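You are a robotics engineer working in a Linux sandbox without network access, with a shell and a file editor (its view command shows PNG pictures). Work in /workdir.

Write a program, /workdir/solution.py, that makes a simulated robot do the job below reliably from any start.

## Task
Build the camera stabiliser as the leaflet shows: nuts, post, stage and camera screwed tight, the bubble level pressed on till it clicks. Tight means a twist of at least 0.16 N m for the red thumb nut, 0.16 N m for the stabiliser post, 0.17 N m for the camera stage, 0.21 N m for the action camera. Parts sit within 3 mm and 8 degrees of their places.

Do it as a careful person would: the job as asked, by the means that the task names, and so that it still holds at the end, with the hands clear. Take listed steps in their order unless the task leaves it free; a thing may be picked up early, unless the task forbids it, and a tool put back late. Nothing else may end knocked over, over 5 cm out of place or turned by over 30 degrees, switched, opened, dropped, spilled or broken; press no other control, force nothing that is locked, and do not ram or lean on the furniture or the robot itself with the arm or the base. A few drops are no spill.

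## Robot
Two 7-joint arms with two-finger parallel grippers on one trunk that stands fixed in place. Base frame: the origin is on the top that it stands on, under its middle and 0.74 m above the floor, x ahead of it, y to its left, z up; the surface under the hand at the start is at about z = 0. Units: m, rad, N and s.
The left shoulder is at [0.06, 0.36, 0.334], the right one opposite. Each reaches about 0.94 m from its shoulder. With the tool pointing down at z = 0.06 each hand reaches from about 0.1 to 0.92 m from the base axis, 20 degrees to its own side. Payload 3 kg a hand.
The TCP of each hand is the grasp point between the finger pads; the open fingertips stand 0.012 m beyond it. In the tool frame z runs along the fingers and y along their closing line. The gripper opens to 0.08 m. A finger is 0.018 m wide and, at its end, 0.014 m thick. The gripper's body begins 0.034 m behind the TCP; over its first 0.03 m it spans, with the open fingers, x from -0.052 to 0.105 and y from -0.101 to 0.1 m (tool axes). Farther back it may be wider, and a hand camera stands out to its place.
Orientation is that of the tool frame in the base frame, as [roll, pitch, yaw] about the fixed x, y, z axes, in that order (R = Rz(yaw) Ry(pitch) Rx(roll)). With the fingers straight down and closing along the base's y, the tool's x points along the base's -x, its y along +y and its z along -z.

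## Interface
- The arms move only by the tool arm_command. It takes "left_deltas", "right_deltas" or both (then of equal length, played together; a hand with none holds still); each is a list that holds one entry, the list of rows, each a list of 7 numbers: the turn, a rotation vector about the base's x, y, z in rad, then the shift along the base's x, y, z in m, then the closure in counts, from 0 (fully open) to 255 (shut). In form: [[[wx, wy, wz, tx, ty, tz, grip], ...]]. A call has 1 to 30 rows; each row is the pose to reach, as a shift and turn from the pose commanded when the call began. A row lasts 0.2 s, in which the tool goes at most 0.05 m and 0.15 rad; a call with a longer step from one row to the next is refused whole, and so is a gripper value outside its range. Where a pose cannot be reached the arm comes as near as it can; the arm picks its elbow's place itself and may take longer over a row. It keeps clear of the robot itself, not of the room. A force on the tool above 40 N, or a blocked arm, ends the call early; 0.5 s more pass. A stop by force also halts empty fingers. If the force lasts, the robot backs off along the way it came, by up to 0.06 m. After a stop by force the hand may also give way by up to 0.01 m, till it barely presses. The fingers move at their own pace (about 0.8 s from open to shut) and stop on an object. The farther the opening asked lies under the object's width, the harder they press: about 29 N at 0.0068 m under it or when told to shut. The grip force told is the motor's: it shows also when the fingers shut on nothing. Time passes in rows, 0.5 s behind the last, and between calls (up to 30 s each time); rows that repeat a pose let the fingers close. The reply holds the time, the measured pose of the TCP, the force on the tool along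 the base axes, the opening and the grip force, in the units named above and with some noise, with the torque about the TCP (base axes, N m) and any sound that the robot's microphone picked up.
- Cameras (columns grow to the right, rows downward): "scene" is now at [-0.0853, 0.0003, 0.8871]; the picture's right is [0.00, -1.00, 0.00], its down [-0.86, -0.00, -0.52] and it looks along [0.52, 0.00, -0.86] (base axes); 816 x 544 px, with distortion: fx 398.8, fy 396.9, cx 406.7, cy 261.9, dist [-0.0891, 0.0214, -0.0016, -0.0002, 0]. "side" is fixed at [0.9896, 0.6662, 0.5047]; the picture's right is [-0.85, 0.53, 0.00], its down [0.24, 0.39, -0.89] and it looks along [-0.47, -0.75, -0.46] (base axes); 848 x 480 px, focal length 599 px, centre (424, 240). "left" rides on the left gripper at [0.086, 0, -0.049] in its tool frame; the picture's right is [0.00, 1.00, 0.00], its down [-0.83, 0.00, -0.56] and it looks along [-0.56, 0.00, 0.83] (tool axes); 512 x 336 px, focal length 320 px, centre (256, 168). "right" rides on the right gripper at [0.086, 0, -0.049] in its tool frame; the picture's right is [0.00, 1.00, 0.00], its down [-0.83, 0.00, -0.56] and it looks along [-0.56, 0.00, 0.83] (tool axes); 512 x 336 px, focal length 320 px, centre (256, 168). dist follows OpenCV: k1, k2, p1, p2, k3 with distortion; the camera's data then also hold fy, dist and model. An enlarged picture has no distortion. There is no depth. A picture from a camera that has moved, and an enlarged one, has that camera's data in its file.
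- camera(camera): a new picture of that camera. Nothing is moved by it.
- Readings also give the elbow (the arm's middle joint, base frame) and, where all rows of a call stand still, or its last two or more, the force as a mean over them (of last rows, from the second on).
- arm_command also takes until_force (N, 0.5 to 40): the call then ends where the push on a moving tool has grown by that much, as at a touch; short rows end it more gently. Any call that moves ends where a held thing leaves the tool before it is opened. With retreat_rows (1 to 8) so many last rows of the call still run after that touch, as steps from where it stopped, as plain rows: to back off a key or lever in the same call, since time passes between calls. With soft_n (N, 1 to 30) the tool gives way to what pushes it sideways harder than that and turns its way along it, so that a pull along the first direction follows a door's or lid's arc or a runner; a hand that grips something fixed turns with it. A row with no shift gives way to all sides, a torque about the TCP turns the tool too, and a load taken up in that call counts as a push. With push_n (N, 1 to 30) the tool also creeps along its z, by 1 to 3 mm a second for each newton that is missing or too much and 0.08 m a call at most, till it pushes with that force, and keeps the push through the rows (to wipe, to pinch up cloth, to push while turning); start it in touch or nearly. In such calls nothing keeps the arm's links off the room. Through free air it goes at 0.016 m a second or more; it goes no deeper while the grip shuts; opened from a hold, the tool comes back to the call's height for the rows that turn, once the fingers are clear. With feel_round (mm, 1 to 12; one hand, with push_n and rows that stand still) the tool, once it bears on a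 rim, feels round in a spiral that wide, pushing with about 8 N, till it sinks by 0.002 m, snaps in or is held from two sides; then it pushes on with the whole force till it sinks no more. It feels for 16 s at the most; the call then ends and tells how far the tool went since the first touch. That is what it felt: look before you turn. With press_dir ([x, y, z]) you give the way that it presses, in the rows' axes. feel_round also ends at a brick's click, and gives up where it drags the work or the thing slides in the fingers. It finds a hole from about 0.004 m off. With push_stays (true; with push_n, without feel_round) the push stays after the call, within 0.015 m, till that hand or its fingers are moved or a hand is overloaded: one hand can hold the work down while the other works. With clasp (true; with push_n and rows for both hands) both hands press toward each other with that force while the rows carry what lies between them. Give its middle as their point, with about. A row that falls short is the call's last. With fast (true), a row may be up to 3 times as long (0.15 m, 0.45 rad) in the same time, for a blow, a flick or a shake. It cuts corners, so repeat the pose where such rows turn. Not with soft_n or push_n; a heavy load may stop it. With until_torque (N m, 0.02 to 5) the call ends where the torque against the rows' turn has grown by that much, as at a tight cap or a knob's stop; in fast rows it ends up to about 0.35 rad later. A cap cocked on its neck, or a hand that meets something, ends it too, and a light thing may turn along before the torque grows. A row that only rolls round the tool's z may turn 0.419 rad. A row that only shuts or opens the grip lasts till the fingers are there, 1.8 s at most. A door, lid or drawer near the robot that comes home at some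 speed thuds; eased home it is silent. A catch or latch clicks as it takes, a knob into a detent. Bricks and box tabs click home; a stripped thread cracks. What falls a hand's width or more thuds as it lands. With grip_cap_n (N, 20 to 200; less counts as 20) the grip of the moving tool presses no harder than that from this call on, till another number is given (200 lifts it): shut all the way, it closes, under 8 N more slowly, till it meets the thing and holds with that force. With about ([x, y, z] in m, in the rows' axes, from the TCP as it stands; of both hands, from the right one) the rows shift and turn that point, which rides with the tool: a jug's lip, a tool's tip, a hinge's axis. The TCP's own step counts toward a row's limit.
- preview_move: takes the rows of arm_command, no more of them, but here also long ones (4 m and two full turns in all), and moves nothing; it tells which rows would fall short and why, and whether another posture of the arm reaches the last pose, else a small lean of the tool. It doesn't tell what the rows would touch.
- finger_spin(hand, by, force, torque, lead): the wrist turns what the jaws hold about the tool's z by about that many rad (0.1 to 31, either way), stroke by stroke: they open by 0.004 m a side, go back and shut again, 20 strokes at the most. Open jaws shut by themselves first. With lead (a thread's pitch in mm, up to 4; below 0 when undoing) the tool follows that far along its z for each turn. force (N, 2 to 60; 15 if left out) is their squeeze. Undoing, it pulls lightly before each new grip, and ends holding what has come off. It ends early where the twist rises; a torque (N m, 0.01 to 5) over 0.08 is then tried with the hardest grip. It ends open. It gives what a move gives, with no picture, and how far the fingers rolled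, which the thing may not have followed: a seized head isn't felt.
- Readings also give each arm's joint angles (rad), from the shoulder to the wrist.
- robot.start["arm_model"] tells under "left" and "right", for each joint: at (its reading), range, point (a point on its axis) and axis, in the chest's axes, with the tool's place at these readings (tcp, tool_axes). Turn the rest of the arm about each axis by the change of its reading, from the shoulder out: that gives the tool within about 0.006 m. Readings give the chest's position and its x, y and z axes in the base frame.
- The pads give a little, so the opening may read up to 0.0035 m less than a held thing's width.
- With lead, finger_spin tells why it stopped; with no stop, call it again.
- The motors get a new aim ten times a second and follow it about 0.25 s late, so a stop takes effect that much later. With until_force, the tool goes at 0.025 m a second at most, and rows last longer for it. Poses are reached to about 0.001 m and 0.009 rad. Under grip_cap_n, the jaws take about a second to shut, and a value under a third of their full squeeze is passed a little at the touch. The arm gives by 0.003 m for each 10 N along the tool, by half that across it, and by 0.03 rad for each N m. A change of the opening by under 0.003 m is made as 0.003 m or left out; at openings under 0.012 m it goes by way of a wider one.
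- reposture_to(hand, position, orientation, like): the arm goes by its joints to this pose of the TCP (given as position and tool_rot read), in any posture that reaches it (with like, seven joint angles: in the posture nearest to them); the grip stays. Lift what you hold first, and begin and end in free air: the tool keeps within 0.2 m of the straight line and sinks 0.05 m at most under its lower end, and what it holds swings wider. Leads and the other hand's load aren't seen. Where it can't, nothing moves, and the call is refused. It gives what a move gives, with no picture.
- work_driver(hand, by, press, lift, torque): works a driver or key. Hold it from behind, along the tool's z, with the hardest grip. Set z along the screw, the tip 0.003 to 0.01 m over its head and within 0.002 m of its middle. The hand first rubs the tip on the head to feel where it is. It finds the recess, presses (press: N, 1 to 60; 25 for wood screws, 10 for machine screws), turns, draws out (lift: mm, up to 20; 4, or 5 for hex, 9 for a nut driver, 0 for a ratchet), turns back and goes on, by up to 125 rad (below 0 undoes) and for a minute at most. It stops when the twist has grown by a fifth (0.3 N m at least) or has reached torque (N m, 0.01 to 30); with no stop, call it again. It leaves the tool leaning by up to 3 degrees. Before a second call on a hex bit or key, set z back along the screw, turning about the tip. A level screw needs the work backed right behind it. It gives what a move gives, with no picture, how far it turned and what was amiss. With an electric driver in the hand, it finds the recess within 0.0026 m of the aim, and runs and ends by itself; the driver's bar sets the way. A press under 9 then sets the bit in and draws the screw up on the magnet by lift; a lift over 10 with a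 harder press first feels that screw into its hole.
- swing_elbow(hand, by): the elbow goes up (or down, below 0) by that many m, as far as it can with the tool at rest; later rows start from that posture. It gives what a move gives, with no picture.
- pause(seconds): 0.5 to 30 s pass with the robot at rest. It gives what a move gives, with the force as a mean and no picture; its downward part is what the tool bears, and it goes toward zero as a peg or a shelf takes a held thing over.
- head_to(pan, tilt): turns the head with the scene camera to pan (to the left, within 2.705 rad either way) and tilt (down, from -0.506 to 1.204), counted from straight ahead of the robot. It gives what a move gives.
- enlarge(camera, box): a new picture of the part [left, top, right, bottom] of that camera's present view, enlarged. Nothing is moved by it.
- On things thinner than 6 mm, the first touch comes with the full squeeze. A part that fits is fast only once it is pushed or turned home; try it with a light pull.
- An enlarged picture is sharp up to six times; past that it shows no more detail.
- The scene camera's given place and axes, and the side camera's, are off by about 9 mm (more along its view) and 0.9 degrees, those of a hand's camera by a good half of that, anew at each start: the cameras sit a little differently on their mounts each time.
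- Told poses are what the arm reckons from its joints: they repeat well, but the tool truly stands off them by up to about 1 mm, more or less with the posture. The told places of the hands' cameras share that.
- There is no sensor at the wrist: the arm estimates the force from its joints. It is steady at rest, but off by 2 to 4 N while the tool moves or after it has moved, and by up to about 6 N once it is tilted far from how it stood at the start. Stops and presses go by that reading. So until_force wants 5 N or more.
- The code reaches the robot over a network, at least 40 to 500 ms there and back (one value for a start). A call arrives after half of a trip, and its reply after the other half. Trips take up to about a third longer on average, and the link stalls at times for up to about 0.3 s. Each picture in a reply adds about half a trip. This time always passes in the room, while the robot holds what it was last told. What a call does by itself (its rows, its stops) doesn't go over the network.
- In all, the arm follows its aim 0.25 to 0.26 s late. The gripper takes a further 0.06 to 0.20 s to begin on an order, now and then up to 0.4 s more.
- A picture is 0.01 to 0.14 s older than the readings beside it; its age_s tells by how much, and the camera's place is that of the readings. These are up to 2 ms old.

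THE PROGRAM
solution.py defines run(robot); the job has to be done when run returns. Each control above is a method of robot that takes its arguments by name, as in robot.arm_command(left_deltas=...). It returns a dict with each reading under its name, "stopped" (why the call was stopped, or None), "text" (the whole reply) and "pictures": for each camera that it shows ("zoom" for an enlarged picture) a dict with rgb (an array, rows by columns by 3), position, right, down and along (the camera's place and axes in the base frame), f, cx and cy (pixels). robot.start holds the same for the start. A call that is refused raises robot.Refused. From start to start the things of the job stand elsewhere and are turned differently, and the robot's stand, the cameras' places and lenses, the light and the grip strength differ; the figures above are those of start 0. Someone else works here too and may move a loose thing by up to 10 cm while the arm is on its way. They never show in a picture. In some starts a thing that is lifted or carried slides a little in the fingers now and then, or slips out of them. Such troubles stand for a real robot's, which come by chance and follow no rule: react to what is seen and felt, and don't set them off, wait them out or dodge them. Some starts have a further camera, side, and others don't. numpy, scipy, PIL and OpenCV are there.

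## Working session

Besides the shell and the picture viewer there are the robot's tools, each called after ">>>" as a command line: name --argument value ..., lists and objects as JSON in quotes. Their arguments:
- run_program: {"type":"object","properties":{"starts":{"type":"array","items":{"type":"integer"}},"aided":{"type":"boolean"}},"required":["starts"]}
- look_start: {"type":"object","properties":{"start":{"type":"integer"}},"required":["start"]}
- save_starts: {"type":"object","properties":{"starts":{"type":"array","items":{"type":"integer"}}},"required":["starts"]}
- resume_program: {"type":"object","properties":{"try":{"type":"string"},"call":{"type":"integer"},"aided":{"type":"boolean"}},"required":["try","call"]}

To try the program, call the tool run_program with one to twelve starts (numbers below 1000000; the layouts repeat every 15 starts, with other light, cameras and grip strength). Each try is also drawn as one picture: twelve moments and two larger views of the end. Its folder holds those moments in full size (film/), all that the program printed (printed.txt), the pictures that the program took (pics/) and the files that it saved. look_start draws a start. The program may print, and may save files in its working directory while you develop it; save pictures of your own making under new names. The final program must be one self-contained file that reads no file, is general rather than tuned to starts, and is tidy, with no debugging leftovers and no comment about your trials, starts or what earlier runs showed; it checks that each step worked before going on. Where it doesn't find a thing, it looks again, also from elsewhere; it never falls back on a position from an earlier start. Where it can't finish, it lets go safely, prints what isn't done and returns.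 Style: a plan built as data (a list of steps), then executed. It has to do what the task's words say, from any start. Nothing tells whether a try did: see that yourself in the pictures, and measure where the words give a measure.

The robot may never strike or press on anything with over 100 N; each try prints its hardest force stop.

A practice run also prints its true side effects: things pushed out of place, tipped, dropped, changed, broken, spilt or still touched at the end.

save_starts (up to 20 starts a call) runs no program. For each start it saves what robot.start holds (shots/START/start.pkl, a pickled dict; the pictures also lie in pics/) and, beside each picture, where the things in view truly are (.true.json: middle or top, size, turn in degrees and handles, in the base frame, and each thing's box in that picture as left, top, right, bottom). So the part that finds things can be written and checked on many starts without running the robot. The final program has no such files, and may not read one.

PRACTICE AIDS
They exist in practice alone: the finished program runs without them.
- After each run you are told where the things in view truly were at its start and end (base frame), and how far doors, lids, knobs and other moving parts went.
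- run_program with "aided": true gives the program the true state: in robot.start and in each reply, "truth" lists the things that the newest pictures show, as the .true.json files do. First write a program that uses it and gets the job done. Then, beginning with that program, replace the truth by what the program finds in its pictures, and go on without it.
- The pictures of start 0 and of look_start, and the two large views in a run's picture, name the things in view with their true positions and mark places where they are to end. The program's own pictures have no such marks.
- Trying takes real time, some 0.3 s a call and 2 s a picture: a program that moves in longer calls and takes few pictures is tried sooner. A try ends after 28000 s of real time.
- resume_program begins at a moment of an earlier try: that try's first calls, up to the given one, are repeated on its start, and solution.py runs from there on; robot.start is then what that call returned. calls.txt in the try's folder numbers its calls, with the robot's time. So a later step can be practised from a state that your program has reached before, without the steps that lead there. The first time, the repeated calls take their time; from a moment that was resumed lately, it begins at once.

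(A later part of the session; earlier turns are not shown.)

```bash
cd /workdir; sed -n 1,360p src/f_job.py
```

```text
# ---------------------------------------------------------------------------- the job

THREAD_PITCH = 1.25 * MM
HOVER = 0.03
TOUCH, PRESS = 8, 30          # N


def around(point, radius):
    return point + radius * np.vstack([np.eye(3), -np.eye(3)])


class Eyes:
    """Finds things and keeps the model of the bench up to date."""

    def __init__(self, robot, bench, arms):
        self.robot, self.bench, self.arms = robot, bench, arms
        self.head, self.head_pose = Camera(robot, "scene", bench), None
        self.dismissed = []

    def from_head(self, centre, width):
        return self.head.snap(self.head_pose, centre + np.outer((-0.5, 0.5), Y * width))

    def halves(self):
        return [self.from_head(self.bench.mat.pose.p * (0.93, 1, 0) + Y * y, 0.74) for y in (-0.21, 0.21)]

    def first_survey(self):
        """Finds the mat, the foot and the leaflet, and tunes the head camera on the mat's edges."""
        bench = self.bench
        for arm in self.arms:
            arm.park()
        self.robot.head_to(pan=0, tilt=1.0)
        self.head_pose = camera_pose(self.robot.camera(camera="scene")["pictures"]["scene"])
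        wide = self.from_head(X * 0.42, 1.3)
        wide.mat_colour = self.head.mat_colour = wide.colour_at(grid((0.4, 0.6, 0.02), (-0.2, 0.2, 0.02), 0))
        ahead = grid((0.3, 0.7, 0.01), (-0.55, 0.55, 0.01), 0)
        bench.mat = bench.candidates(wide, MAT, wide.middle_of("mat", ahead), [])[0]
        halves = self.halves()
        sheet = Thing(Kind("sheet", MAT.solids[:1]), bench.mat.pose)
        self.head.mount = fit([sheet], [v.only("mat") for v in halves], (40, 25, 15, 8, 4, 3),
                              (30, 30, 0, 0, 0, 5), mount=True)
        bench.mat.pose = sheet.pose
        for view in (wide, *halves):
            view.pose = view.told @ self.head.mount
        between_arms = grid((0.1, 0.3, 0.005), (-0.27, 0.27, 0.005), 0.14)
        bench.fixtures = bench.candidates(wide, LEAFLET, wide.middle_of("paper", between_arms), [])[:1]
        self.find_foot(wide, halves)
        for thing in bench.recognise(halves, {PEG: 1, **{k: k.count for k in PARTS}}, bench.in_area, bench.things):
            (bench.fixtures if thing.kind is PEG else bench.loose).append(thing)

    def find_foot(self, wide, halves):
        bench = self.bench
        found = bench.recognise([wide], {FOOT: 1}, bench.in_area, [bench.mat, *bench.fixtures])
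        if not found:
            raise Failed("the foot is not to be seen")
        fit(found, halves, (3, 2, 2), (10, 10, 0, 0, 0, 2))
        pose = upright(found[0].pose.p, np.pi / 2 + wrapped(found[0].pose.yaw - np.pi / 2, np.pi))
        if not bench.built:
            bench.built = [Thing(FOOT, pose)]
        motion = pose @ bench.foot.pose.inverse()
        for thing in bench.built:
            thing.pose = motion @ thing.pose

    def lacking(self):
        there = [t.kind for t in (*self.bench.built, *self.bench.loose)]
        return {kind: kind.count - there.count(kind) for kind in PARTS if kind.count > there.count(kind)}

    def unsearched(self, points):
        return self.bench.in_area(points) & np.all([norm((points - p)[..., :2]) > 0.015 for p in self.dismissed], 0)

    def forget(self, thing):
        """Strikes a part off the list; if it was doubtful, its place is passed over from now on."""
        self.bench.loose.remove(thing)
        if thing.score < CLEAR:
            self.dismissed.append(thing.centre)

    def survey(self):
        """Looks the whole bench over again with the head camera."""
        bench = self.bench
        for arm in self.arms:
            arm.park()
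        halves = self.halves()
        if not self.shows_work(halves, CLEAR):
            self.find_foot(self.from_head(bench.mat.pose.p, 1.1), halves)
        bench.loose = [t for t in bench.loose if likeness(t, halves, bench.apart_from(t)) > CLEAR]
        bench.loose += bench.recognise(halves, self.lacking(), self.unsearched, bench.things)

    def search(self, kind):
        """Sweeps the bench with the hand cameras till a part of this kind turns up."""
        bench = self.bench
        for y, x in product(np.linspace(-0.42, 0.42, 7), (-0.13, 0.11)):
            place = bench.mat.pose((y, x, MAT_HEIGHT))
            arm = self.take(self.nearest_arms(place)[0])
            try:
                view = self.look(arm, around(place, 0.16), 0.32)
            except OutOfReach:
                continue
            found = bench.recognise([view], self.lacking(), self.unsearched, bench.things)
            bench.loose += [thing for thing in found if thing.score > (PLAUSIBLE + CLEAR) / 2]
            if any(t.kind is kind for t in bench.loose):
                return

    def nearest_arms(self, point):
        return sorted(self.arms, key=lambda arm: norm(arm.shoulder - point))

    def take(self, arm):
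        """Clears the field for one arm, and tunes its camera if that is still to do."""
        for other in self.arms:
            if other is not arm:
                other.park()
        if not arm.calibrated:
            self.calibrate(arm)
        return arm

    def look(self, arm, points, distance, thing=None, unlike=None, lean=0, margin=WIDE):
        """Brings the hand camera to where it sees the points, or a thing among them, and takes a view."""
        centre = (points.min(0) + points.max(0)) / 2
        sights = thing.hull[::7] if thing else centre + (points - centre) * 0.1 + Z * 0.02
        others = self.bench.apart_from(thing, self.bench.mat)
        options = []
        for yaw, farther, tip in product(np.arange(0, 360, 30) * DEG, (0, 0.05, 0.11, 0.18), {lean, 20, -15}):
            R = turn(Z * yaw) @ turn(-Y * tip * DEG) @ DOWN
            pose = Pose(centre - R @ arm.lens(Z * (distance + farther)), R)
            if Course(arm).is_clear([pose], margin):
                cost = 6 * farther + 0.02 * abs(tip - lean) + 0.1 * abs(lean_and_roll(arm.pose, pose)[1])
                cost += 0.15 * abs(wrapped(yaw)) + 4 * hidden(sights, pose(arm.lens.p), others).mean()
                if unlike:
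                    cost += 2 * max(0.0, 0.8 - angle_between(unlike.pose.axis, R @ arm.lens.axis))
                options.append((cost, pose))
        for _, pose in sorted(options, key=lambda o: o[0]):
            course = Course(arm, FULL_GAP).travel(pose, margin)
            if course:
                arm.run(course)
                return arm.snap(points)
        raise OutOfReach("found no place to look from")

    def calibrate(self, arm):
        """Finds how a hand camera sits on its mount, from views all round the foot."""
        bench, views = self.bench, []
        first = not any(a.calibrated for a in self.arms)
        seen_from_head, others = bench.foot.pose, bench.apart_from(bench.mat, bench.foot)
        view = self.look(arm, around(bench.foot.centre, 0.16), 0.27, bench.foot, margin=0.035)
        foot = bench.candidates(view, FOOT, view.project(bench.foot.centre), others)[0]
        if foot.score < PLAUSIBLE:
            raise Failed("the foot is not where it was")
        views.append(view)
        outward = np.sign(arm.shoulder[1])
        for yaw, tip, distance, along in ((55, 0, 0.2, 0.06), (30, 25, 0.22, -0.07), (0, 0, 0.14, -0.07),
                                          (-10, -12, 0.15, 0.07), (-50, 20, 0.2, 0.07), (-90, 0, 0.24, 0),
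                                          (-130, 10, 0.18, -0.06), (-175, 0, 0.16, 0.03)):
            for farther in (0, 0.04, 0.08, 0.13):
                R = turn(Z * yaw * DEG * outward) @ turn(-Y * tip * DEG) @ DOWN
                pose = Pose(foot.centre + Y * along - R @ arm.lens(Z * (distance + farther)), R)
                course = Course(arm, FULL_GAP).travel(pose, 0.035)
                if course and course.is_clear([pose], 0.03):
                    arm.run(course)
                    views.append(arm.snap(np.vstack([foot.hull, around(foot.centre, 0.12)])))
                    fit([foot], views[-1:], (12, 8, 4), (10, 10, 0, 0, 0, 3), others)
                    arm.camera.mount = fit([foot], views, (10, 6, 3, 2), (10, 10, 0.3, 0, 0, 2), others, mount=True)
                    break
        arm.camera.mount = fit([foot], views, (2, 1.5, 1, 1), (3, 3, 0.3, 0, 0, 1), others, mount=True)
        if len(views) < 5 or min(likeness(foot, [v], others) for v in views) < PLAUSIBLE:
            arm.camera.mount = Pose()
            raise Failed("the views of the foot do not agree")
        arm.calibrated = True
        yaw = seen_from_head.yaw + wrapped(foot.pose.yaw - seen_from_head.yaw, np.pi)
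        motion = upright(np.r_[foot.pose.p[:2], MAT_HEIGHT], yaw) @ seen_from_head.inverse()
        head_was_off = first and norm(foot.pose.p - seen_from_head.p) < 0.03
        for thing in bench.things if head_was_off else bench.built:
            thing.pose = motion @ thing.pose
        if head_was_off:
            self.head.mount = self.head_pose.inverse() @ motion @ self.head_pose @ self.head.mount

    def examine(self, arm, thing):
        """Measures a loose part from two sides, and brings its neighbours up to date."""
        bench, kind, place = self.bench, thing.kind, thing.centre
        first = self.look(arm, around(place, 0.12), 0.17 + 1.5 * kind.radius, thing)

        def near(points):
            return norm((points - place)[..., :2]) < 0.115

        stale = [t for t in bench.loose if t is thing or norm((t.centre - place)[:2]) < 0.09 and t.kind is not POST
                 and first.in_sight(t.hull[::7], bench.apart_from(t, bench.mat)).mean() > 0.7]
        found = bench.recognise([first], Counter(t.kind for t in stale), near, bench.apart_from(*stale))
        for old, new in sorted(product(stale, found), key=lambda pair: norm(pair[0].centre - pair[1].centre)):
            if old.kind is new.kind and old in stale and new in found:
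                old.pose, old.score = new.pose, new.score
                stale.remove(old)
                found.remove(new)
        if thing in stale:
            self.forget(thing)
            raise Failed(f"the {kind.name} is not where it was seen")
        views = [first, self.look(arm, around(thing.centre, kind.radius + 0.025), 0.13 + 1.5 * kind.radius, thing, first)]
        others = bench.apart_from(thing)
        anchor = thing.pose(kind.solids[0].pose.p)
        guesses = [bench.candidates(view, kind, view.project(anchor), others) for view in views]
        crossing = nearest_to_rays([v.eye for v in views], [g[0].centre for g in guesses])
        guesses = [g.moved(Pose(crossing - g.centre)) for g in (*guesses[0][:3], *guesses[1][:3])] + [copy(thing)]
        for guess in guesses:
            fit([guess], views, (5, 3, 2, 1.5, 1), (4, 4, 4, 8, 8, 8), others)
            guess.score = likeness(guess, views, others)
        best = max(guesses, key=lambda g: g.score)
        if min(likeness(best, [view], others) for view in views) < PLAUSIBLE:
            self.forget(thing)
            raise Failed(f"the two views of the {kind.name} do not agree")
        if kind.reversible and best.pose.axis[2] < 0:
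            best.pose = best.pose.turned(best.pose.R[:, 0] * np.pi, best.centre)
        if best.pose.tilt < 3 * DEG:
            best.pose = best.pose.turned(swing(best.pose.axis, Z), best.centre)
        height = bench.height_over_ground(kind, best.pose)
        thing.pose, thing.score = best.pose.shifted(-Z * height * (abs(height) < 2.5 * MM)), best.score

    def shows_work(self, views, score, also_hiding=()):
        bench = self.bench
        scores = [likeness(t, views, [*bench.apart_from(t, bench.mat), *also_hiding]) for t in bench.built]
        return np.mean(sorted(scores)[-3:]) > score

    def follow_work(self, view, also_hiding=()):
        """Follows the work, which stands loose on the mat."""
        bench = self.bench
        others = [*bench.apart_from(bench.mat, *bench.built), *also_hiding]
        fit(bench.built, [view], (5, 3, 2, 1), (3, 3, 0, 0, 0, 2), others)
        if not self.shows_work([view], PLAUSIBLE, also_hiding):
            raise Failed("the work is not where it was")


def nearest_to_rays(eyes, points):
    across = [np.eye(3) - np.outer(d, d) for d in unit(np.array(points) - eyes)]
    return np.linalg.solve(sum(across) + 1e-3 * np.eye(3), sum(A @ p for A, p in zip(across, points)) + 1e-3 * points[0])


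class Job:
    def __init__(self, robot, plan):
        self.robot, self.bench, self.to_do = robot, Bench(), list(plan)
        self.arms = [Arm(robot, side, self.bench) for side in ("right", "left")]
        self.eyes = Eyes(robot, self.bench, self.arms)
        self.pending = None  # the part that is on its pin but not yet known to be home

    # ---- places

    def seat(self, step):
        return self.bench.foot.pose @ Pose(np.array(step.seat) * MM)

    def pin(self, step):
        """The built part that carries a step's pin, and the pin's tip in that part's frame."""
        seat, tips = self.seat(step), []
        for thing in self.bench.built:
            on_axis = norm(seat.local(thing.hull)[:, :2]) < 2 * MM
            if on_axis.any():
                tips.append((np.r_[seat.p[:2], thing.hull[on_axis, 2].max()], thing))
        tip, thing = max(tips, key=lambda t: t[0][2])
        return thing, thing.pose.local(tip)

    @contextmanager
    def foreseen(self, thing):
        """The bench as it will be when a loose part has its turn."""
        bench = self.bench
        now = bench.built, bench.loose
        earlier = takewhile(lambda step: step.kind is not thing.kind, self.to_do)
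        bench.built, bench.loose = [*bench.built, *(Thing(s.kind, self.seat(s)) for s in earlier if s.seat)], [thing]
        try:
            yield
        finally:
            bench.built, bench.loose = now

    # ---- taking and laying down

    def way_to_grasp(self, arm, thing, grasp):
        """The course to just before a grasp, and the one that goes on till the part is lifted."""
        before = Course(arm, grasp.gap).travel(grasp.before)
        lifted = before.straight(grasp.pose, close_to=[thing])
        return before, lifted.straight(grasp.pose.shifted(Z * BACK_OFF), HAIR, [thing]).but(load=grasp.load)

    def grip(self, arm, thing, grasp, course):
        """Goes to a part, takes a last look at it and closes the fingers on it."""
        arm.run(course)
        others = self.bench.apart_from(thing)
        view, seen = arm.snap(around(thing.centre, thing.kind.radius + 0.012)), copy(thing)
        fit([seen], [view], (3, 2, 1), (1.5, 1.5, 0.2, 0, 0, 0 if thing.kind.round else 2), others)
        if view.in_sight(seen.hull, others).mean() > 0.5 and likeness(seen, [view], others) < PLAUSIBLE:
            raise Failed(f"the {thing.kind.name} has moved")
        goal = seen.pose @ thing.pose.inverse() @ grasp.pose
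        arm.go(goal.shifted(-goal.axis * (BACK_OFF - 0.01)))
        if arm.go(goal, 0.01, until_force=TOUCH) and (goal.p - arm.pose.p) @ goal.axis > 2.5 * MM:
            raise Failed(f"the fingers met something on their way to the {thing.kind.name}")
        arm.set_gap(0)
        if abs(arm.gap - grasp.width + 1.5 * MM) > 3.5 * MM:
            raise Failed(f"the fingers did not close well on the {thing.kind.name}")
        arm.load = seen.moved(arm.pose.inverse())
        arm.load.pose = arm.load.pose.shifted(Y * (grasp.load.pose.p - arm.load.pose.p))

    def lift(self, arm, thing):
        self.bench.loose.remove(thing)
        if thing.kind is POST and thing.pose.tilt < DEG:
            self.bench.fixtures.append(Thing(PIN, thing.pose))
        arm.go(arm.aim.shifted(Z * 0.02), 0.007)
        if arm.go(arm.aim.shifted(Z * (BACK_OFF - 0.02)), 0.02):
            raise Failed(f"the {thing.kind.name} does not come up")

    def measure_load(self, arm, view):
        """Finds how the held part lies in the fingers now. Returns it where the view shows it."""
        part = arm.load.moved(view.tool)
        fit([part], [view], (5, 3, 2, 1.5, 1), (2, 2, 2, 4, 4, 0 if part.kind.round and part.pose.tilt < 0.2 else 4))
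        if view.in_sight(part.hull, []).mean() > 0.25:
            if likeness(part, [view]) < PLAUSIBLE * 0.6:
                raise Failed(f"the {part.kind.name} does not lie in the fingers as it should")
            arm.load = part.moved(view.tool.inverse())
        return arm.load.moved(view.tool)

    def let_go(self, arm):
        """Opens the fingers and backs off."""
        arm.load = None
        arm.set_gap(min(FULL_GAP, arm.gap + 0.012))
        arm.go(arm.aim.shifted(-arm.aim.axis * BACK_OFF), 0.02)

    def lay_down(self, arm):
        """Puts the held part on a free spot of the mat, as nearly ready for mounting as can be."""
        bench, load, gap = self.bench, arm.load, min(FULL_GAP, arm.gap + 0.012)
        spots = free_spots(bench, load.kind, arm.shoulder)
        for (_, landing), spot in product(landings(load, arm.pose.R, gap)[:10], spots):
            poses = [upright(spot, yaw) @ landing for yaw in np.arange(0, 360, 30) * DEG]
            for pose in sorted(poses, key=lambda p: abs(lean_and_roll(arm.pose, p)[1]) + 2 * p.axis @ unit(arm.shoulder - spot)):
                part, hand = load.moved(pose), Course(arm, gap)
                away = line(pose, pose.shifted(-pose.axis * BACK_OFF), 0.01)
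                if not (hand.is_clear([pose, *away], 0.01, [part])
                        and bench.is_clear(np.insert(part.hull + Z * 3 * MM, 3, 0, axis=1), 0.012, [part])):
                    continue
                course = hand.travel(pose.shifted(Z * 0.035))
                if course.straight(pose, close_to=[part]).straight(away[-1], close_to=[part]):
                    arm.run(course)
                    arm.go(pose, 0.01, until_force=TOUCH)
                    up = max((*load.kind.ready, *load.kind.rests), key=lambda up: part.pose.R[2] @ up)
                    part.pose = part.pose.turned(swing(part.pose.R @ up, Z), part.centre)
                    part.pose = part.pose.shifted(-Z * bench.height_over_ground(part.kind, part.pose))
                    bench.loose.append(part)
                    return self.let_go(arm)
        raise Failed(f"found no place to put the {load.kind.name} down")

    def restage(self, arm, thing):
        """Moves a part to where it is easier to take, and sets it upright. Tells whether it could."""
        ranked = []
        for grasp in grasps(self.bench, thing, False):
            ways = landings(grasp.load, grasp.pose.R, grasp.gap)
            if ways:
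                ranked.append((ways[0][0] + 0.3 * grasp.cost + 0.02 * abs(lean_and_roll(arm.pose, grasp.pose)[1]), grasp))
        for _, grasp in sorted(ranked, key=lambda r: r[0])[:30]:
            course, lifted = self.way_to_grasp(arm, thing, grasp)
            if lifted:
                self.grip(arm, thing, grasp, course)
                self.lift(arm, thing)
                self.measure_load(arm, arm.snap(arm.load.moved(arm.pose).hull))
                self.lay_down(arm)
                return True
        return False

    def choose(self, kind):
        """The loose part of a kind that is surest to be one, searched for if need be."""
        for find in (self.eyes.survey, lambda: self.eyes.search(kind)):
            if not any(t.kind is kind for t in self.bench.loose):
                find()
        things = [t for t in self.bench.loose if t.kind is kind]
```

```bash
cd /workdir; sed -n 360,700p src/f_job.py
```

```text
        things = [t for t in self.bench.loose if t.kind is kind]
        if not things:
            self.eyes.dismissed = []
            raise Failed(f"no {kind.name} is to be seen")
        return min(things, key=lambda t: (t.score < CLEAR) + norm(t.centre - self.bench.foot.centre))

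    def fetch(self, step):
        """Takes a part so that it can be mounted; it is restaged first where it lies badly."""
        thing = self.choose(step.kind)
        for _ in range(4):
            for arm in self.eyes.nearest_arms(thing.centre + Y * step.side * 0.15):
                try:
                    self.eyes.examine(self.eyes.take(arm), thing)
                except OutOfReach:
                    continue
                options = grasps(self.bench, thing, True)
                options.sort(key=lambda g: g.cost + 0.08 * abs(lean_and_roll(arm.pose, g.pose)[1]))
                for grasp in options[:16]:
                    course, lifted = self.way_to_grasp(arm, thing, grasp)
                    with self.bench.without(thing):
                        possible = lifted and self.way_to_seat(lifted, step)
                    if possible:
                        self.grip(arm, thing, grasp, course)
                        self.lift(arm, thing)
                        return arm
                if self.restage(arm, thing):
                    thing = self.bench.loose[-1]
                    break
            else:
                break
        self.eyes.forget(thing)
        raise Failed(f"found no way to take the {step.kind.name}")

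    # ---- mounting

    def lowest(self, tool, tip):
        """A tool pose, raised so far that the palm stays over a pin's tip."""
        return raised(tool, tip[2] - PALM + 3 * MM) if norm((tool.p - tip)[:2]) < 0.02 else tool

    def way_to_seat(self, course, step):
        """The course, carried on till its load hangs over its pin."""
        seat, (carrier, tip) = self.seat(step), self.pin(step)
        tip = carrier.pose(tip)
        tools = [seat @ upright((0, 0, 0), yaw * DEG) @ course.load.pose.inverse()
                 for yaw in sorted(range(-180, 180, 15), key=abs)]
        if step.kind.round:
            tools.sort(key=lambda t: abs(lean_and_roll(course.pose, t)[1]) + abs(wrapped(t.yaw - np.pi)))
        elif tools[0].axis[2] > -0.9:
            tools.sort(key=lambda t: -t.axis @ (Y * -np.sign(course.arm.shoulder[1]) + 0.3 * X))
        for tool in tools:
            low = self.lowest(tool.shifted(Z * MM), tip)
            opened = course.but(gap=min(FULL_GAP, course.gap + 0.012 * (course.arm.load is not None)))
            away = line(low, low.shifted(-low.axis * BACK_OFF), 0.01)
            if opened.is_clear([low, *away], CLOSE, self.bench.built):
                over = course.travel(tool.shifted(Z * (tip[2] - seat.p[2] + HOVER)))
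                if over.straight(low, close_to=self.bench.built).straight(away[-1], close_to=self.bench.built):
                    return over
        return course.but(q=None)

    def free_roll(self, arm, sense):
        """How far the hand can roll where it is."""
        course = Course(arm)
        room = course.roll_room(sense)
        for angle in np.arange(0.2, room + 0.2, 0.2):
            if not course.is_clear([arm.pose.turned(Z * sense * angle).shifted(Z * 3 * MM)], CLOSE, self.bench.built):
                return angle - 0.2
        return room

    def line_up(self, arm, step):
        """Brings the held part over its pin by sight. Returns the pin's tip and the tool's pose at home."""
        for _ in range(3):
            carrier, tip = self.pin(step)
            part = arm.load.moved(arm.pose)
            view = arm.snap(np.vstack([part.hull, around(carrier.pose(tip), 0.04)]))
            part = self.measure_load(arm, view)
            self.eyes.follow_work(view, [part])
            others, carrier = [part, *self.bench.apart_from(carrier, self.bench.mat)], copy(carrier)
            fit([carrier], [view], (1.5, 1, 1), (1, 1, 0.3, 0, 0, 1 if carrier.kind is FOOT else 3), others)
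            tip = carrier.pose(tip)
            level = part.pose.turned(swing(part.pose.axis, Z))
            over = Pose(np.r_[tip[:2], tip[2] + HOVER], level.R) @ arm.load.pose.inverse()
            if norm((part.pose.p - tip)[:2]) < 1.5 * MM and part.pose.tilt < 2 * DEG:
                break
            arm.go(over, 0.02)
        return tip, over.shifted(Z * (self.seat(step).p[2] - tip[2] - HOVER))

    def thread_on(self, arm, step):
        """Lowers the held part onto its pin, as far as it goes without force."""
        for attempt in range(4):
            tip, home = self.line_up(arm, step)
            length = tip[2] - self.seat(step).p[2]
            arm.settle(home.shifted(Z * (length + 3 * MM)), arm.load.pose.p)
            goal = self.lowest(home, tip)

            def is_on():
                needed = 1.5 * MM if step.turns or step.kind is LEVEL else min(length - 8 * MM, 20 * MM)
                return home.p[2] + length - arm.pose.p[2] > needed

            if arm.go(goal, 0.005, until_force=TOUCH) and not is_on() and attempt:
                arm.follow([arm.aim] * 3, push_n=TOUCH, feel_round=3 + attempt, press_dir=[0, 0, -1])
                arm.go(Pose(np.r_[arm.aim.p[:2], goal.p[2]], arm.aim.R), 0.005, until_force=TOUCH)
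            if is_on():
                return home.shifted((arm.pose.p - home.p) * (1, 1, 0))
            arm.go(raised(arm.aim, home.p[2] + length + HOVER), 0.01)
        raise Failed(f"the {step.kind.name} does not go onto its pin")

    def sight(self, arm, step, part):
        """Measures a part on its pin. Returns how far it stands above its seat."""
        bench, kind = self.bench, step.kind
        reach = kind.radius if kind.round else 1.5 * kind.radius
        view = self.eyes.look(arm, around(part.pose(Z * kind.height / 2), reach + 0.04), 0.14 + 1.5 * reach, part)
        with bench.without(part):
            self.eyes.follow_work(view, [part])
            seat, (carrier, tip) = self.seat(step), self.pin(step)
            others, guesses = bench.apart_from(bench.mat), []
        for height, yaw in product(np.arange(0, carrier.pose(tip)[2] - seat.p[2], 3 * MM),
                                   range(0, 360, 360 if kind.round else 12)):
            guesses.append(Thing(kind, seat @ upright(Z * height, yaw * DEG)))
            slide(view, guesses[-1], others, 1.5 * MM)
        guesses = sorted(guesses, key=lambda g: -g.score)[:4]
        for guess in guesses:
            guess.pose = upright(np.r_[seat.p[:2], guess.pose.p[2]], guess.pose.yaw)
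            fit([guess], [view], (3, 2, 1.5, 1), (0.2, 0.2, 3, 0, 0, 0 if kind.round else 8), others)
            guess.score = likeness(guess, [view], others)
        best = max(guesses, key=lambda g: g.score)
        if best.score < PLAUSIBLE:
            bench.built.remove(part)
            self.pending = None
            raise Failed(f"the {kind.name} is not on its pin")
        part.pose, part.score = best.pose, best.score
        return part.pose.p[2] - seat.p[2]

    def take_hold(self, arm, part):
        """Grips a part that sits on its pin, from above."""
        options = [grasp for grasp in grasps(self.bench, part, True) if grasp.pose.axis[2] < -0.99]
        for grasp in sorted(options, key=lambda g: g.cost + 0.1 * abs(wrapped(g.pose.yaw - np.pi))):
            course, lifted = self.way_to_grasp(arm, part, grasp)
            if lifted:
                return self.grip(arm, part, grasp, course)
        raise Failed(f"found no way to grip the {part.kind.name} on its pin")

    def drive(self, arm, step, drive_home, home, again):
        """Drives the held part home and lets go of it. Tells whether that felt right."""
        if not self.pending:
            self.pending = arm.load.moved(arm.pose)
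            self.bench.built.append(self.pending)
        try:
            with self.bench.without(self.pending):
                return drive_home(arm, step, home, again)
        finally:
            self.let_go(arm)

    def mount(self, step, drive_home, tolerance):
        if self.pending:
            arm, felt_home = self.eyes.take(self.eyes.nearest_arms(self.pending.centre + Y * step.side)[0]), False
        else:
            arm = self.fetch(step)
            arm.run(self.way_to_seat(Course(arm), step))
            if step.turns and step.kind.round:
                arm.roll(self.free_roll(arm, 1))
            felt_home = self.drive(arm, step, drive_home, self.thread_on(arm, step), False)
        for _ in range(3):
            height = self.sight(arm, step, self.pending)
            if felt_home and height < tolerance:
                self.pending.pose = upright(self.seat(step).p, self.pending.pose.yaw)
                self.pending = None
                return
            self.take_hold(arm, self.pending)
            felt_home = self.drive(arm, step, drive_home, arm.aim.shifted(-Z * height), True)
        raise Failed(f"the {step.kind.name} does not go home")

    def push_down(self, arm, step, home, again):
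        if again:
            arm.go(home, 0.003, until_force=2 * TOUCH)
        return True

    def push_to_click(self, arm, step, home, again):
        arm.go(Pose(np.r_[arm.aim.p[:2], home.p[2] - 0.012], arm.aim.R), 0.001, until_force=PRESS)
        clicked = "click" in arm.text
        arm.go(raised(arm.aim, arm.pose.p[2]))
        return clicked or again

    def turn_tight(self, arm, step, home, again):
        """Screws the held part down in strokes, slowly near the end, till it stops the wrist twice running."""
        width, axis, part = arm.gap, arm.pose(arm.load.pose.p), self.pending
        slow = 0.12 if width < 0.03 else 0.06
        turned, quick_till = 0.0, 0 if again else (step.turns - 1.5) * 2 * np.pi
        if again:
            arm.go(home, 0.003, until_force=TOUCH)
        for _ in range(int(2 * step.turns) + 8):
            stroke, before = self.free_roll(arm, -1), arm.pose
            sink = min(stroke * THREAD_PITCH / (2 * np.pi), max(0.0, arm.aim.p[2] - home.p[2]))
            rate = ROW_ROLL if turned + stroke < quick_till else slow
            stopped = stroke > 0.3 and arm.roll(-stroke, rate, sink, axis, until_torque=step.twist)
            tight = stopped and self.free_roll(arm, -1) > 0.4 and arm.roll(-0.4, slow, until_torque=step.twist)
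            stroke = (0.2 + lean_and_roll(before, arm.pose)[1]) % (2 * np.pi) - 0.2
            part.pose, turned = part.pose.turned(-Z * stroke), turned + stroke
            if tight or turned > (step.turns + 2.5) * 2 * np.pi:
                return bool(tight)
            arm.load = None
            arm.set_gap(width + 0.012 if step.kind.round else FULL_GAP)
            arm.relax()
            arm.go(Pose(np.r_[axis[:2], max(arm.aim.p[2], home.p[2])], turn(swing(arm.aim.axis, -Z)) @ arm.aim.R))
            back = self.free_roll(arm, 1)
            arm.roll(back if step.kind.round else np.pi * (back >= np.pi))
            arm.set_gap(0)
            if abs(arm.gap - width) > 3 * MM:
                raise Failed(f"the {step.kind.name} has come off its thread")
            axis = arm.aim.p
        return False

    # ---- the steps

    def look_round(self, step):
        self.bench.clear()
        self.eyes.first_survey()

    def slide_on(self, step):
        self.mount(step, self.push_down, 2.2 * MM)

    def screw_on(self, step):
        self.mount(step, self.turn_tight, 1.5 * MM)

    def press_on(self, step):
        self.mount(step, self.push_to_click, 1.2 * MM)

    def stays_in_reach(self, thing):
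        with self.foreseen(thing):
            roomy = [grasp for grasp in grasps(self.bench, thing, False) if grasp.margin == WIDE]
            return any(self.way_to_grasp(arm, thing, grasp)[1] for arm in self.arms for grasp in roomy[:12])

    def make_room(self, step):
        """Moves those parts away that no hand could reach beside the growing stabiliser."""
        self.finish(step)
        near = [t for t in self.bench.loose if t.kind is not POST and norm(t.centre - self.bench.foot.centre) < 0.22]
        for thing in [t for t in near if not self.stays_in_reach(t)]:
            arm = self.eyes.take(self.eyes.nearest_arms(thing.centre + Y * 0.15)[0])
            self.eyes.examine(arm, thing)
            self.restage(arm, thing)

    def point_handle(self, step):
        """Swings the handle round on the post till it points as the leaflet shows."""
        bench, seated = self.bench, next(s for s in PLAN if s.kind is HANDLE)
        for _ in range(3):
            handle = next(t for t in bench.built if t.kind is HANDLE)
            off = wrapped(bench.foot.pose.yaw - handle.pose.yaw)
            if abs(off) < 3 * DEG:
                return
            arm = self.eyes.take(self.eyes.nearest_arms(handle.centre + Y * 0.15)[0])
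            self.take_hold(arm, handle)
            with bench.without(handle):
                angle = np.sign(off) * min(abs(off), self.free_roll(arm, np.sign(off)))
            arm.roll(angle, ROW_TURN, until_torque=seated.twist)
            handle.pose = handle.pose.turned(Z * angle)
            self.let_go(arm)
            self.sight(arm, seated, handle)
            handle.pose = upright(self.seat(seated).p, handle.pose.yaw)
        raise Failed("the handle does not stay as it is turned")

    def finish(self, step):
        for arm in self.arms:
            arm.park()

    # ---- carrying out the plan

    def free_hands(self):
        """After a failure: puts down what is held, and backs off."""
        for arm in self.arms:
            arm.aim = arm.pose
            if arm.load:
                try:
                    arm.go(raised(arm.pose, max(t.top for t in self.bench.built) + arm.load.kind.height + 0.04), 0.01)
                    self.lay_down(arm)
                except Failed:
                    if arm.load:
                        self.let_go(arm)
            elif norm(arm.pose.p - arm.berth.p) > 0.01:
                self.let_go(arm)

    def carry_out(self):
        while self.to_do:
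            step = self.to_do[0]
            for attempt in range(6):
                try:
                    if attempt and self.bench.built:
                        self.eyes.survey()
                    step.action(self, step)
                    break
                except (Failed, self.robot.Refused) as trouble:
                    print(f"{step.name}: {trouble}")
                    self.free_hands()
            else:
                self.finish(step)
                return
            self.to_do.pop(0)


@dataclass(eq=False)
class Step:
    name: str
    action: object
    kind: Kind = None
    seat: tuple = None        # the part's place in the foot's frame, in mm
    turns: float = 0          # about how long its thread is
    twist: float = 0.3        # N m at which turning ends
    side: int = 1             # the hand that is preferred: 1 is the left one


STUDS = (STUD_SPACING, -STUD_SPACING)
PLAN = [
    Step("look round", Job.look_round),
    *[Step("put on a large counterweight", Job.slide_on, LARGE, (x, 0, z), side=-1) for z in (12, 22) for x in STUDS],
    *[Step("put on a small counterweight", Job.slide_on, SMALL, (x, 0, 32), side=-1) for x in STUDS],
    *[Step("screw on a thumb nut", Job.screw_on, NUT, (x, 0, 41), turns=6, side=-1) for x in STUDS],
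    Step("make room round the foot", Job.make_room),
    Step("screw on the post", Job.screw_on, POST, (0, 0, 12), turns=5, twist=0.22),
    Step("put on the bearing ring", Job.slide_on, RING, (0, 0, 128)),
    Step("put on the handle", Job.slide_on, HANDLE, (0, 0, 136)),
    Step("point the handle ahead", Job.point_handle),
    Step("put on the collar", Job.slide_on, COLLAR, (0, 0, 156)),
    Step("screw on the stage", Job.screw_on, STAGE, (0, 0, 167.5), turns=3),
    Step("screw on the camera", Job.screw_on, CAMERA, (0, 0, 189.5), turns=3.25),
    Step("press on the bubble level", Job.press_on, LEVEL, (0, 0, 233.5)),
    Step("take the hands away", Job.finish),
]


def run(robot):
    job = Job(robot, PLAN)
    job.carry_out()
    print("Not done: " + ", ".join(step.name for step in job.to_do) if job.to_do else "The stabiliser is built.")
```

```bash
cd /workdir; cat dev/wrap.py dev/build.py; cat dev/ed.py; ls dev runs; nproc; free -g
```

```text
# ======== DEV HARNESS
import pickle,time as _time,base64,traceback,functools,types
np.set_printoptions(precision=1,suppress=True,linewidth=250); cv2.setNumThreads(1)
_log=open(OPT.get('log','log.txt'),'w'); _S=types.SimpleNamespace(n=0,t=0,depth=0,truth=[],views=[],job=None,t0=_time.time(),pic=0)
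def L(*a): print('%5d %6.1f'%(_S.n,_S.t),' '*_S.depth,*a,file=_log,flush=True)
def PS(p): return '%s yaw %.1f tilt %.1f'%(p.p*1000,p.yaw/DEG,p.tilt/DEG)
def TS(t):
    s='%s %s s%.2f'%(t.kind.name,PS(t.pose),t.score)
    c=[u for u in _S.truth if u['name']==t.kind.name and 'tilt' in u]
    if c:
        u=min(c,key=lambda u:norm(t.centre-u['centre'])); s+=' | err %s true yaw %s tilt %s'%((t.centre-u['centre'])*1000,u['yaw'],u['tilt'])
    return s
class Proxy:
    def __init__(s,r,start): s._r=r; s.start=start; s.Refused=r.Refused
    def __getattr__(s,name):
        def call(**kw):
            _S.n+=1
            if _time.time()-_S.t0>OPT.get('wall',3600) or _S.n>OPT.get('calls',1800): L('LIMIT'); print('LIMIT'); raise SystemError
            try: r=getattr(s._r,name)(**kw)
            except s._r.Refused as e: _S.n-=OPT.get('refused_uncounted',0); L('REFUSED',name,e); raise
            _S.t=r.get('time',_S.t)
            if r.get('truth') and r.get('pictures'): _S.truth=r['truth']
            side=kw.get('hand') or ('left' if 'left_deltas' in kw else 'right' if 'right_deltas' in kw else None)
            if side:
                rows=np.array(kw.get(side+'_deltas',[[[0]*7]])[0]); R=Rotation.from_euler('xyz',r[side+'_tool_rot']).as_matrix()
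                extra=[l for l in r['text'].split('\n') if l and not l.startswith(('left_','right_','chest','head pan','time','left joints','right joints'))]
                L('.',side[0],name[:4]*(name!='arm_command'),'n%d'%len(rows),'g%d'%rows[-1][6],*['%s=%s'%(k[-6:],v) for k,v in kw.items() if k.startswith(('until','push','feel'))],'p',np.array(r[side+'_position'])*1000,'yaw %.1f tilt %.1f'%(Pose(R=R@DOWN).yaw/DEG,angle_between(R[:,2],-Z)/DEG),'F',r[side+'_wrist_force'],'T',r[side+'_ft_torque'],'gap %.1f gf %.0f el %.2f'%(r[side+'_finger_gap']*1000,r[side+'_grip_force'],r[side+'_elbow'][2]),'q',np.array(r[side+'_joint angles']) if len(rows)>8 else '',' | '.join(extra).replace('the commanded pose is now the measured one','').replace('the force on the tool changed by as much as','F').replace('the torque grew by the amount asked','T').replace(' (%s hand)'%side,'')[:300])
            return r
        return call
def _draw(view,things):
    im=view.rgb[...,::-1].clip(0,255).astype('u1').copy()
    for t in things:
        P,T=t.outline(view.eye,max(5*view.scale(t.centre),1*MM)); P=P[view.in_sight(P,[o for o in things if o is not t])]
        for u in view.project(P): cv2.circle(im,(int(round(u[0])),int(round(u[1]))),0,(255,0,255),-1)
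    return im
def _save(tag,extra=()):
    if not OPT.get('pics',1): _S.views=[]; return
    b=_S.job.bench; things=[t for t in [*b.things,*extra] if t]
    for v in _S.views[-3:]:
        _S.pic+=1; ex=[a.load.moved(v.tool) for a in _S.job.arms if a.load and hasattr(v,'tool') and tag in('line_up','measure_load')]
        try: cv2.imwrite('v%04d_%d_%s.jpg'%(_S.n,_S.pic,tag),_draw(v,things+ex),[1,80])
        except Exception as e: L('draw failed',e)
    _S.views=[]
def _wrap(cls,name,after=None,save=False):
    f=getattr(cls,name)
    @functools.wraps(f)
    def g(self,*a,**k):
        c0=_time.process_time(); L('>',name,*[x.kind.name if isinstance(x,Thing) else x.side if isinstance(x,Arm) else x.name if isinstance(x,Kind) else '' for x in a]); _S.depth+=1
        try:
            r=f(self,*a,**k)
            if after: after(self,r,*a)
            if save: _save(name)
            return r
        except Failed as e:
            L('FAILED',e); _save('failed_'+name); raise
        finally:
            _S.depth-=1
            if _time.process_time()-c0>8: L('cpu',name,'%.0f'%(_time.process_time()-c0))
    setattr(cls,name,g)
def _all(self,r,*a):
    for t in self.bench.things: L(TS(t))
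_snap=Camera.snap
def snap(self,*a): v=_snap(self,*a); _S.views.append(v); return v
Camera.snap=snap
_lk=likeness
def likeness(thing,views,others=()):
    s=_lk(thing,views,others)
    import sys
    fn=sys._getframe(1).f_code.co_name
    if fn in('grip','measure_load'): L('likeness',fn,'%.2f'%s,TS(thing))
    return s
_sw=Eyes.shows_work
def shows_work(s,views,score,h=()):
    L('work',np.array([100*likeness(t,views,[*s.bench.apart_from(t,s.bench.mat),*h]) for t in s.bench.built]).astype(int)); return _sw(s,views,score,h)
Eyes.shows_work=shows_work
_wrap(Eyes,'first_survey',_all,True); _wrap(Eyes,'survey',_all,True); _wrap(Eyes,'search',_all,True)
_wrap(Eyes,'calibrate',lambda s,r,a:(L('mount',a.camera.mount.p*1000,turn_vector(a.camera.mount.R)/DEG,a.camera.mat_colour),_all(s,r)),True)
_wrap(Eyes,'examine',lambda s,r,a,t:L(TS(t)),True)
_wrap(Job,'grip',lambda s,r,a,t,g,c:L('grasp',PS(g.pose),'gap %.0f margin %.0f cost %.2f'%(g.gap*1000,g.margin*1000,g.cost),'load',PS(a.load.pose)),True)
_wrap(Job,'line_up',lambda s,r,a,st:L('tip',r[0]*1000,'home',PS(r[1]),'load',PS(a.load.pose),'foot',PS(s.bench.foot.pose)),True)
_wrap(Job,'sight',lambda s,r,a,st,p:L('height %.1f'%(r*1000),TS(p),'foot',TS(s.bench.foot)),True)
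for _n in ('restage','lay_down','fetch','thread_on','free_hands','take_hold'): _wrap(Job,_n,None,_n=='restage')
for _n in ('turn_tight','push_to_click'): _wrap(Job,_n,lambda s,r,*a:L('felt',r))
_KINDS={k.name:k for k in (*PARTS,FOOT,PEG,PIN,MAT,LEAFLET)}
def _dump(job):
    b=job.bench; T=lambda ts:[(t.kind.name,t.pose.p.tolist(),t.pose.R.tolist(),float(t.score)) for t in ts]; P=lambda p:(p.p.tolist(),p.R.tolist())
    st={k:v for k,v in job.robot.start.items() if k not in('pictures','truth','text')}; st['text']=''
    st['pictures']={c:{k:(v.shape if k=='rgb' else np.array(v).tolist()) for k,v in p.items()} for c,p in job.robot.start['pictures'].items()}
    return dict(start=st,mat=T([b.mat]),fixtures=T(b.fixtures),built=T(b.built),loose=T(b.loose),left=len(job.to_do),n=_S.n,head=P(job.eyes.head_pose),
        cams=[(P(c.mount),c.mat_colour.tolist()) for c in [a.camera for a in job.arms]+[job.eyes.head]],cal=[a.calibrated for a in job.arms],closure=[a.closure for a in job.arms])
def _step(f):
    def g(job,step):
        k=len(PLAN)-len(job.to_do)
        if k>=OPT.get('stop',99): raise SystemError
        L('=== STEP',k,step.name,'wall %.0f'%(_time.time()-_S.t0))
        if k and OPT.get('pics',1) and not getattr(step,'dumped',0): open('state%02d.txt'%k,'w').write(repr(_dump(job))); step.dumped=1
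        return f(job,step)
    return g
_ACT={s:s.action for s in PLAN}
def run(robot):
    st=OPT.get('state')
    if st:
        for p in st['start']['pictures'].values(): p['rgb']=np.zeros(p['rgb'],'u1')
    job=_S.job=Job(Proxy(robot,st['start'] if st else robot.start),PLAN)
    if st:
        b=job.bench; T=lambda ts:[Thing(_KINDS[n],Pose(p,R),s) for n,p,R,s in ts]
        b.mat,=T(st['mat']); b.fixtures,b.built,b.loose=T(st['fixtures']),T(st['built']),T(st['loose']); job.to_do=job.to_do[-st['left']:]; _S.n=st['n']; job.eyes.head_pose=Pose(*st['head'])
        for c,(m,col) in zip([a.camera for a in job.arms]+[job.eyes.head],st['cams']): c.mount,c.mat_colour=Pose(*m),np.array(col)
        for a,c,cl in zip(job.arms,st['cal'],st['closure']): a.calibrated=c; a.closure=cl; a.read(robot.start); a.aim=a.pose
    for s in PLAN: s.action=_step(_ACT[s]); s.dumped=0
    try:
        if 'extra' in globals(): extra(job)
        else: job.carry_out()
    except SystemError: pass
    except Exception: L(traceback.format_exc()); print(traceback.format_exc()[-500:])
    L('END left',len(job.to_do)); print('left',len(job.to_do),'t',_S.t,'wall %.0f'%(_time.time()-_S.t0))
import glob,sys
src=''.join(open(f).read().rstrip('\n')+'\n\n\n' for f in sorted(glob.glob('/workdir/src/[a-z]_*.py'))).rstrip('\n')+'\n'
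if sys.argv[1:]!=['final']:
    o=dict(a.split('=') for a in sys.argv[1:]); opt={k:(eval(open(v).read()) if k=='state' else int(v)) for k,v in o.items() if k!='extra'}
    src+='\nOPT=%r\n'%opt+open('/workdir/dev/wrap.py').read()+(open(o['extra']).read() if 'extra' in o else '')
    if 'state' in opt: print('resume at call',opt['state']['n'])
compile(src,'solution.py','exec'); open('/workdir/solution.py','w').write(src); print(src.count('\n'),'lines')
def ed(name,*pairs):
    p='/workdir/src/'+name+'.py'; s=open(p).read()
    for a,b in zip(pairs[::2],pairs[1::2]):
        assert s.count(a)==1,(s.count(a),a)
        s=s.replace(a,b)
    open(p,'w').write(s)
dev:
bias.py
build.py
cal1.py
cal2.py
d1.py
dims.py
dry.py
e1.py
e2.py
e3.py
e4.py
e5.py
e6.py
e7.py
e8.py
ed.py
geo.py
ik1.py
lib0.py
load.py
meas.py
mont.py
o1.py
o2.py
o3.py
off.py
rect.py
s1.py
s2.py
s3.py
t1.py
wrap.py
x1.py
x2.py

runs:
002_start2
003_start0
004_start0
005_start0
006_start10
007_start10
008_start10
008_start12
009_start10
010_start10
011_start10
012_start10
013_start15
013_start16
013_start17
013_start18
013_start19
013_start20
013_start21
013_start22
013_start23
013_start24
013_start25
013_start26
014_start15
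014_start16
015_start15
016_start15
016_start17
016_start25
017_start16
017_start18
017_start19
017_start20
018_start15
018_start17
018_start25
018_start28
2
               total        used        free      shared  buff/cache   available
Mem:               3           0           3           0           0           3
Swap:              0           0           0
```

```bash
cd /workdir; ls runs/018_start17 | head -150 | tr '\n' ' '; grep -n "STEP\|FAILED" runs/018_start17/log.txt | cut -c1-150 | tail -60
```

```text
calls.txt film film.png log.txt pics printed.txt solution.py state01.txt state02.txt state03.txt state04.txt state05.txt state06.txt state07.txt state08.txt state09.txt state10.txt state11.txt state12.txt state13.txt state14.txt v0011_1_first_survey.jpg v0011_2_first_survey.jpg v0011_3_first_survey.jpg v0027_4_calibrate.jpg v0027_5_calibrate.jpg v0027_6_calibrate.jpg v0031_7_examine.jpg v0031_8_examine.jpg v0036_9_grip.jpg v0042_10_line_up.jpg v0042_11_line_up.jpg v0049_12_sight.jpg v0053_13_examine.jpg v0053_14_examine.jpg v0058_15_grip.jpg v0064_16_line_up.jpg v0064_17_line_up.jpg v0070_18_failed_line_up.jpg v0070_19_failed_line_up.jpg v0080_20_survey.jpg v0080_21_survey.jpg v0084_22_examine.jpg v0084_23_examine.jpg v0089_24_grip.jpg v0095_25_failed_line_up.jpg v0095_26_failed_line_up.jpg v0105_27_survey.jpg v0105_28_survey.jpg v0109_29_examine.jpg v0109_30_examine.jpg v0114_31_grip.jpg v0118_32_line_up.jpg v0122_33_failed_line_up.jpg v0132_34_survey.jpg v0132_35_survey.jpg v0136_36_examine.jpg v0136_37_examine.jpg v0141_38_grip.jpg v0145_39_line_up.jpg v0151_40_line_up.jpg v0159_41_sight.jpg v0163_42_examine.jpg v0163_43_examine.jpg v0168_44_grip.jpg v0174_45_line_up.jpg v0174_46_line_up.jpg v0178_47_line_up.jpg v0186_48_sight.jpg v0190_49_examine.jpg v0190_50_examine.jpg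 v0195_51_grip.jpg v0201_52_line_up.jpg v0201_53_line_up.jpg v0206_54_line_up.jpg v0214_55_sight.jpg v0218_56_examine.jpg v0218_57_examine.jpg v0223_58_grip.jpg v0229_59_line_up.jpg v0229_60_line_up.jpg v0233_61_line_up.jpg v0241_62_sight.jpg v0247_63_examine.jpg v0247_64_examine.jpg v0264_65_calibrate.jpg v0264_66_calibrate.jpg v0264_67_calibrate.jpg v0269_68_examine.jpg v0269_69_examine.jpg v0274_70_grip.jpg v0279_71_line_up.jpg v0287_72_sight.jpg v0294_73_examine.jpg v0294_74_examine.jpg v0299_75_grip.jpg v0308_76_line_up.jpg v0308_77_line_up.jpg v0308_78_line_up.jpg v0360_79_sight.jpg v0364_80_examine.jpg v0364_81_examine.jpg v0369_82_grip.jpg v0376_83_line_up.jpg v0376_84_line_up.jpg v0428_85_sight.jpg v0435_86_examine.jpg v0435_87_examine.jpg v0440_88_grip.jpg v0449_89_line_up.jpg v0449_90_line_up.jpg v0449_91_line_up.jpg v0485_92_sight.jpg v0489_93_examine.jpg v0489_94_examine.jpg v0494_95_grip.jpg v0498_96_line_up.jpg v0505_97_sight.jpg v0510_98_examine.jpg v0510_99_examine.jpg v0515_100_grip.jpg v0519_101_failed_line_up.jpg v0530_102_survey.jpg v0530_103_survey.jpg v0534_104_examine.jpg v0534_105_examine.jpg v0539_106_grip.jpg v0544_107_line_up.jpg v0548_108_line_up.jpg v0557_109_sight.jpg v0562_110_grip.jpg v0567_111_sight.jpg v0575_112_grip.jpg v0580_113_sight.jpg v0584_114_examine.jpg v0584_115_examine.jpg v0590_116_grip.jpg v0597_117_restage.jpg v0601_118_examine.jpg v0601_119_examine.jpg v0606_120_grip.jpg v0610_121_line_up.jpg v0615_122_failed_line_up.jpg v0625_123_survey.jpg v0625_124_survey.jpg v0629_125_examine.jpg v0629_126_examine.jpg v0634_127_grip.jpg v0638_128_line_up.jpg v0643_129_failed_line_up.jpg 1:    0    0.0  === STEP 0 look round wall 0
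29:   11    8.5  === STEP 1 put on a large counterweight wall 50
91:   49   87.5  === STEP 2 put on a large counterweight wall 155
124:   70  113.0    FAILED the work is not where it was
125:   70  113.0   FAILED the work is not where it was
157:   80  125.2  === STEP 2 put on a large counterweight wall 223
180:   95  150.0    FAILED the work is not where it was
181:   95  150.0   FAILED the work is not where it was
213:  105  162.3  === STEP 2 put on a large counterweight wall 289
240:  122  191.0    FAILED the work is not where it was
241:  122  191.0   FAILED the work is not where it was
273:  132  203.6  === STEP 2 put on a large counterweight wall 350
313:  159  249.4  === STEP 3 put on a large counterweight wall 436
354:  186  292.8  === STEP 4 put on a large counterweight wall 557
396:  214  335.6  === STEP 5 put on a small counterweight wall 638
437:  241  372.8  === STEP 6 put on a small counterweight wall 718
509:  287  467.8  === STEP 7 screw on a thumb nut wall 830
596:  360  622.0  === STEP 8 screw on a thumb nut wall 1392
677:  428  765.4  === STEP 9 make room round the foot wall 1876
681:  431  770.5  === STEP 10 screw on the post wall 1883
749:  485  883.8  === STEP 11 put on the bearing ring wall 2169
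779:  505  913.7  === STEP 12 put on the handle wall 2219
800:  519  946.7    FAILED the work is not where it was
801:  519  946.7   FAILED the work is not where it was
835:  530  973.5  === STEP 12 put on the handle wall 2304
890:  567 1044.2  === STEP 13 point the handle ahead wall 2437
909:  580 1067.6  === STEP 14 put on the collar wall 2472
958:  615 1140.0    FAILED the work is not where it was
959:  615 1140.0   FAILED the work is not where it was
992:  625 1154.1  === STEP 14 put on the collar wall 2591
1020:  643 1183.8    FAILED the work is not where it was
1021:  643 1183.8   FAILED the work is not where it was
1054:  654 1197.8  === STEP 14 put on the collar wall 2650
1059:  658 1208.1    FAILED the two views of the top collar do not agree
1060:  658 1208.1   FAILED the two views of the top collar do not agree
1089:  665 1216.6  === STEP 14 put on the collar wall 2670
1122:  686 1247.2    FAILED the work is not where it was
1123:  686 1247.2   FAILED the work is not where it was
1156:  697 1261.2  === STEP 14 put on the collar wall 2731
1161:  701 1271.5    FAILED the two views of the top collar do not agree
1162:  701 1271.5   FAILED the two views of the top collar do not agree
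1191:  708 1280.2  === STEP 14 put on the collar wall 2752
1196:  712 1289.3    FAILED the two views of the top collar do not agree
1197:  712 1289.3   FAILED the two views of the top collar do not agree
```

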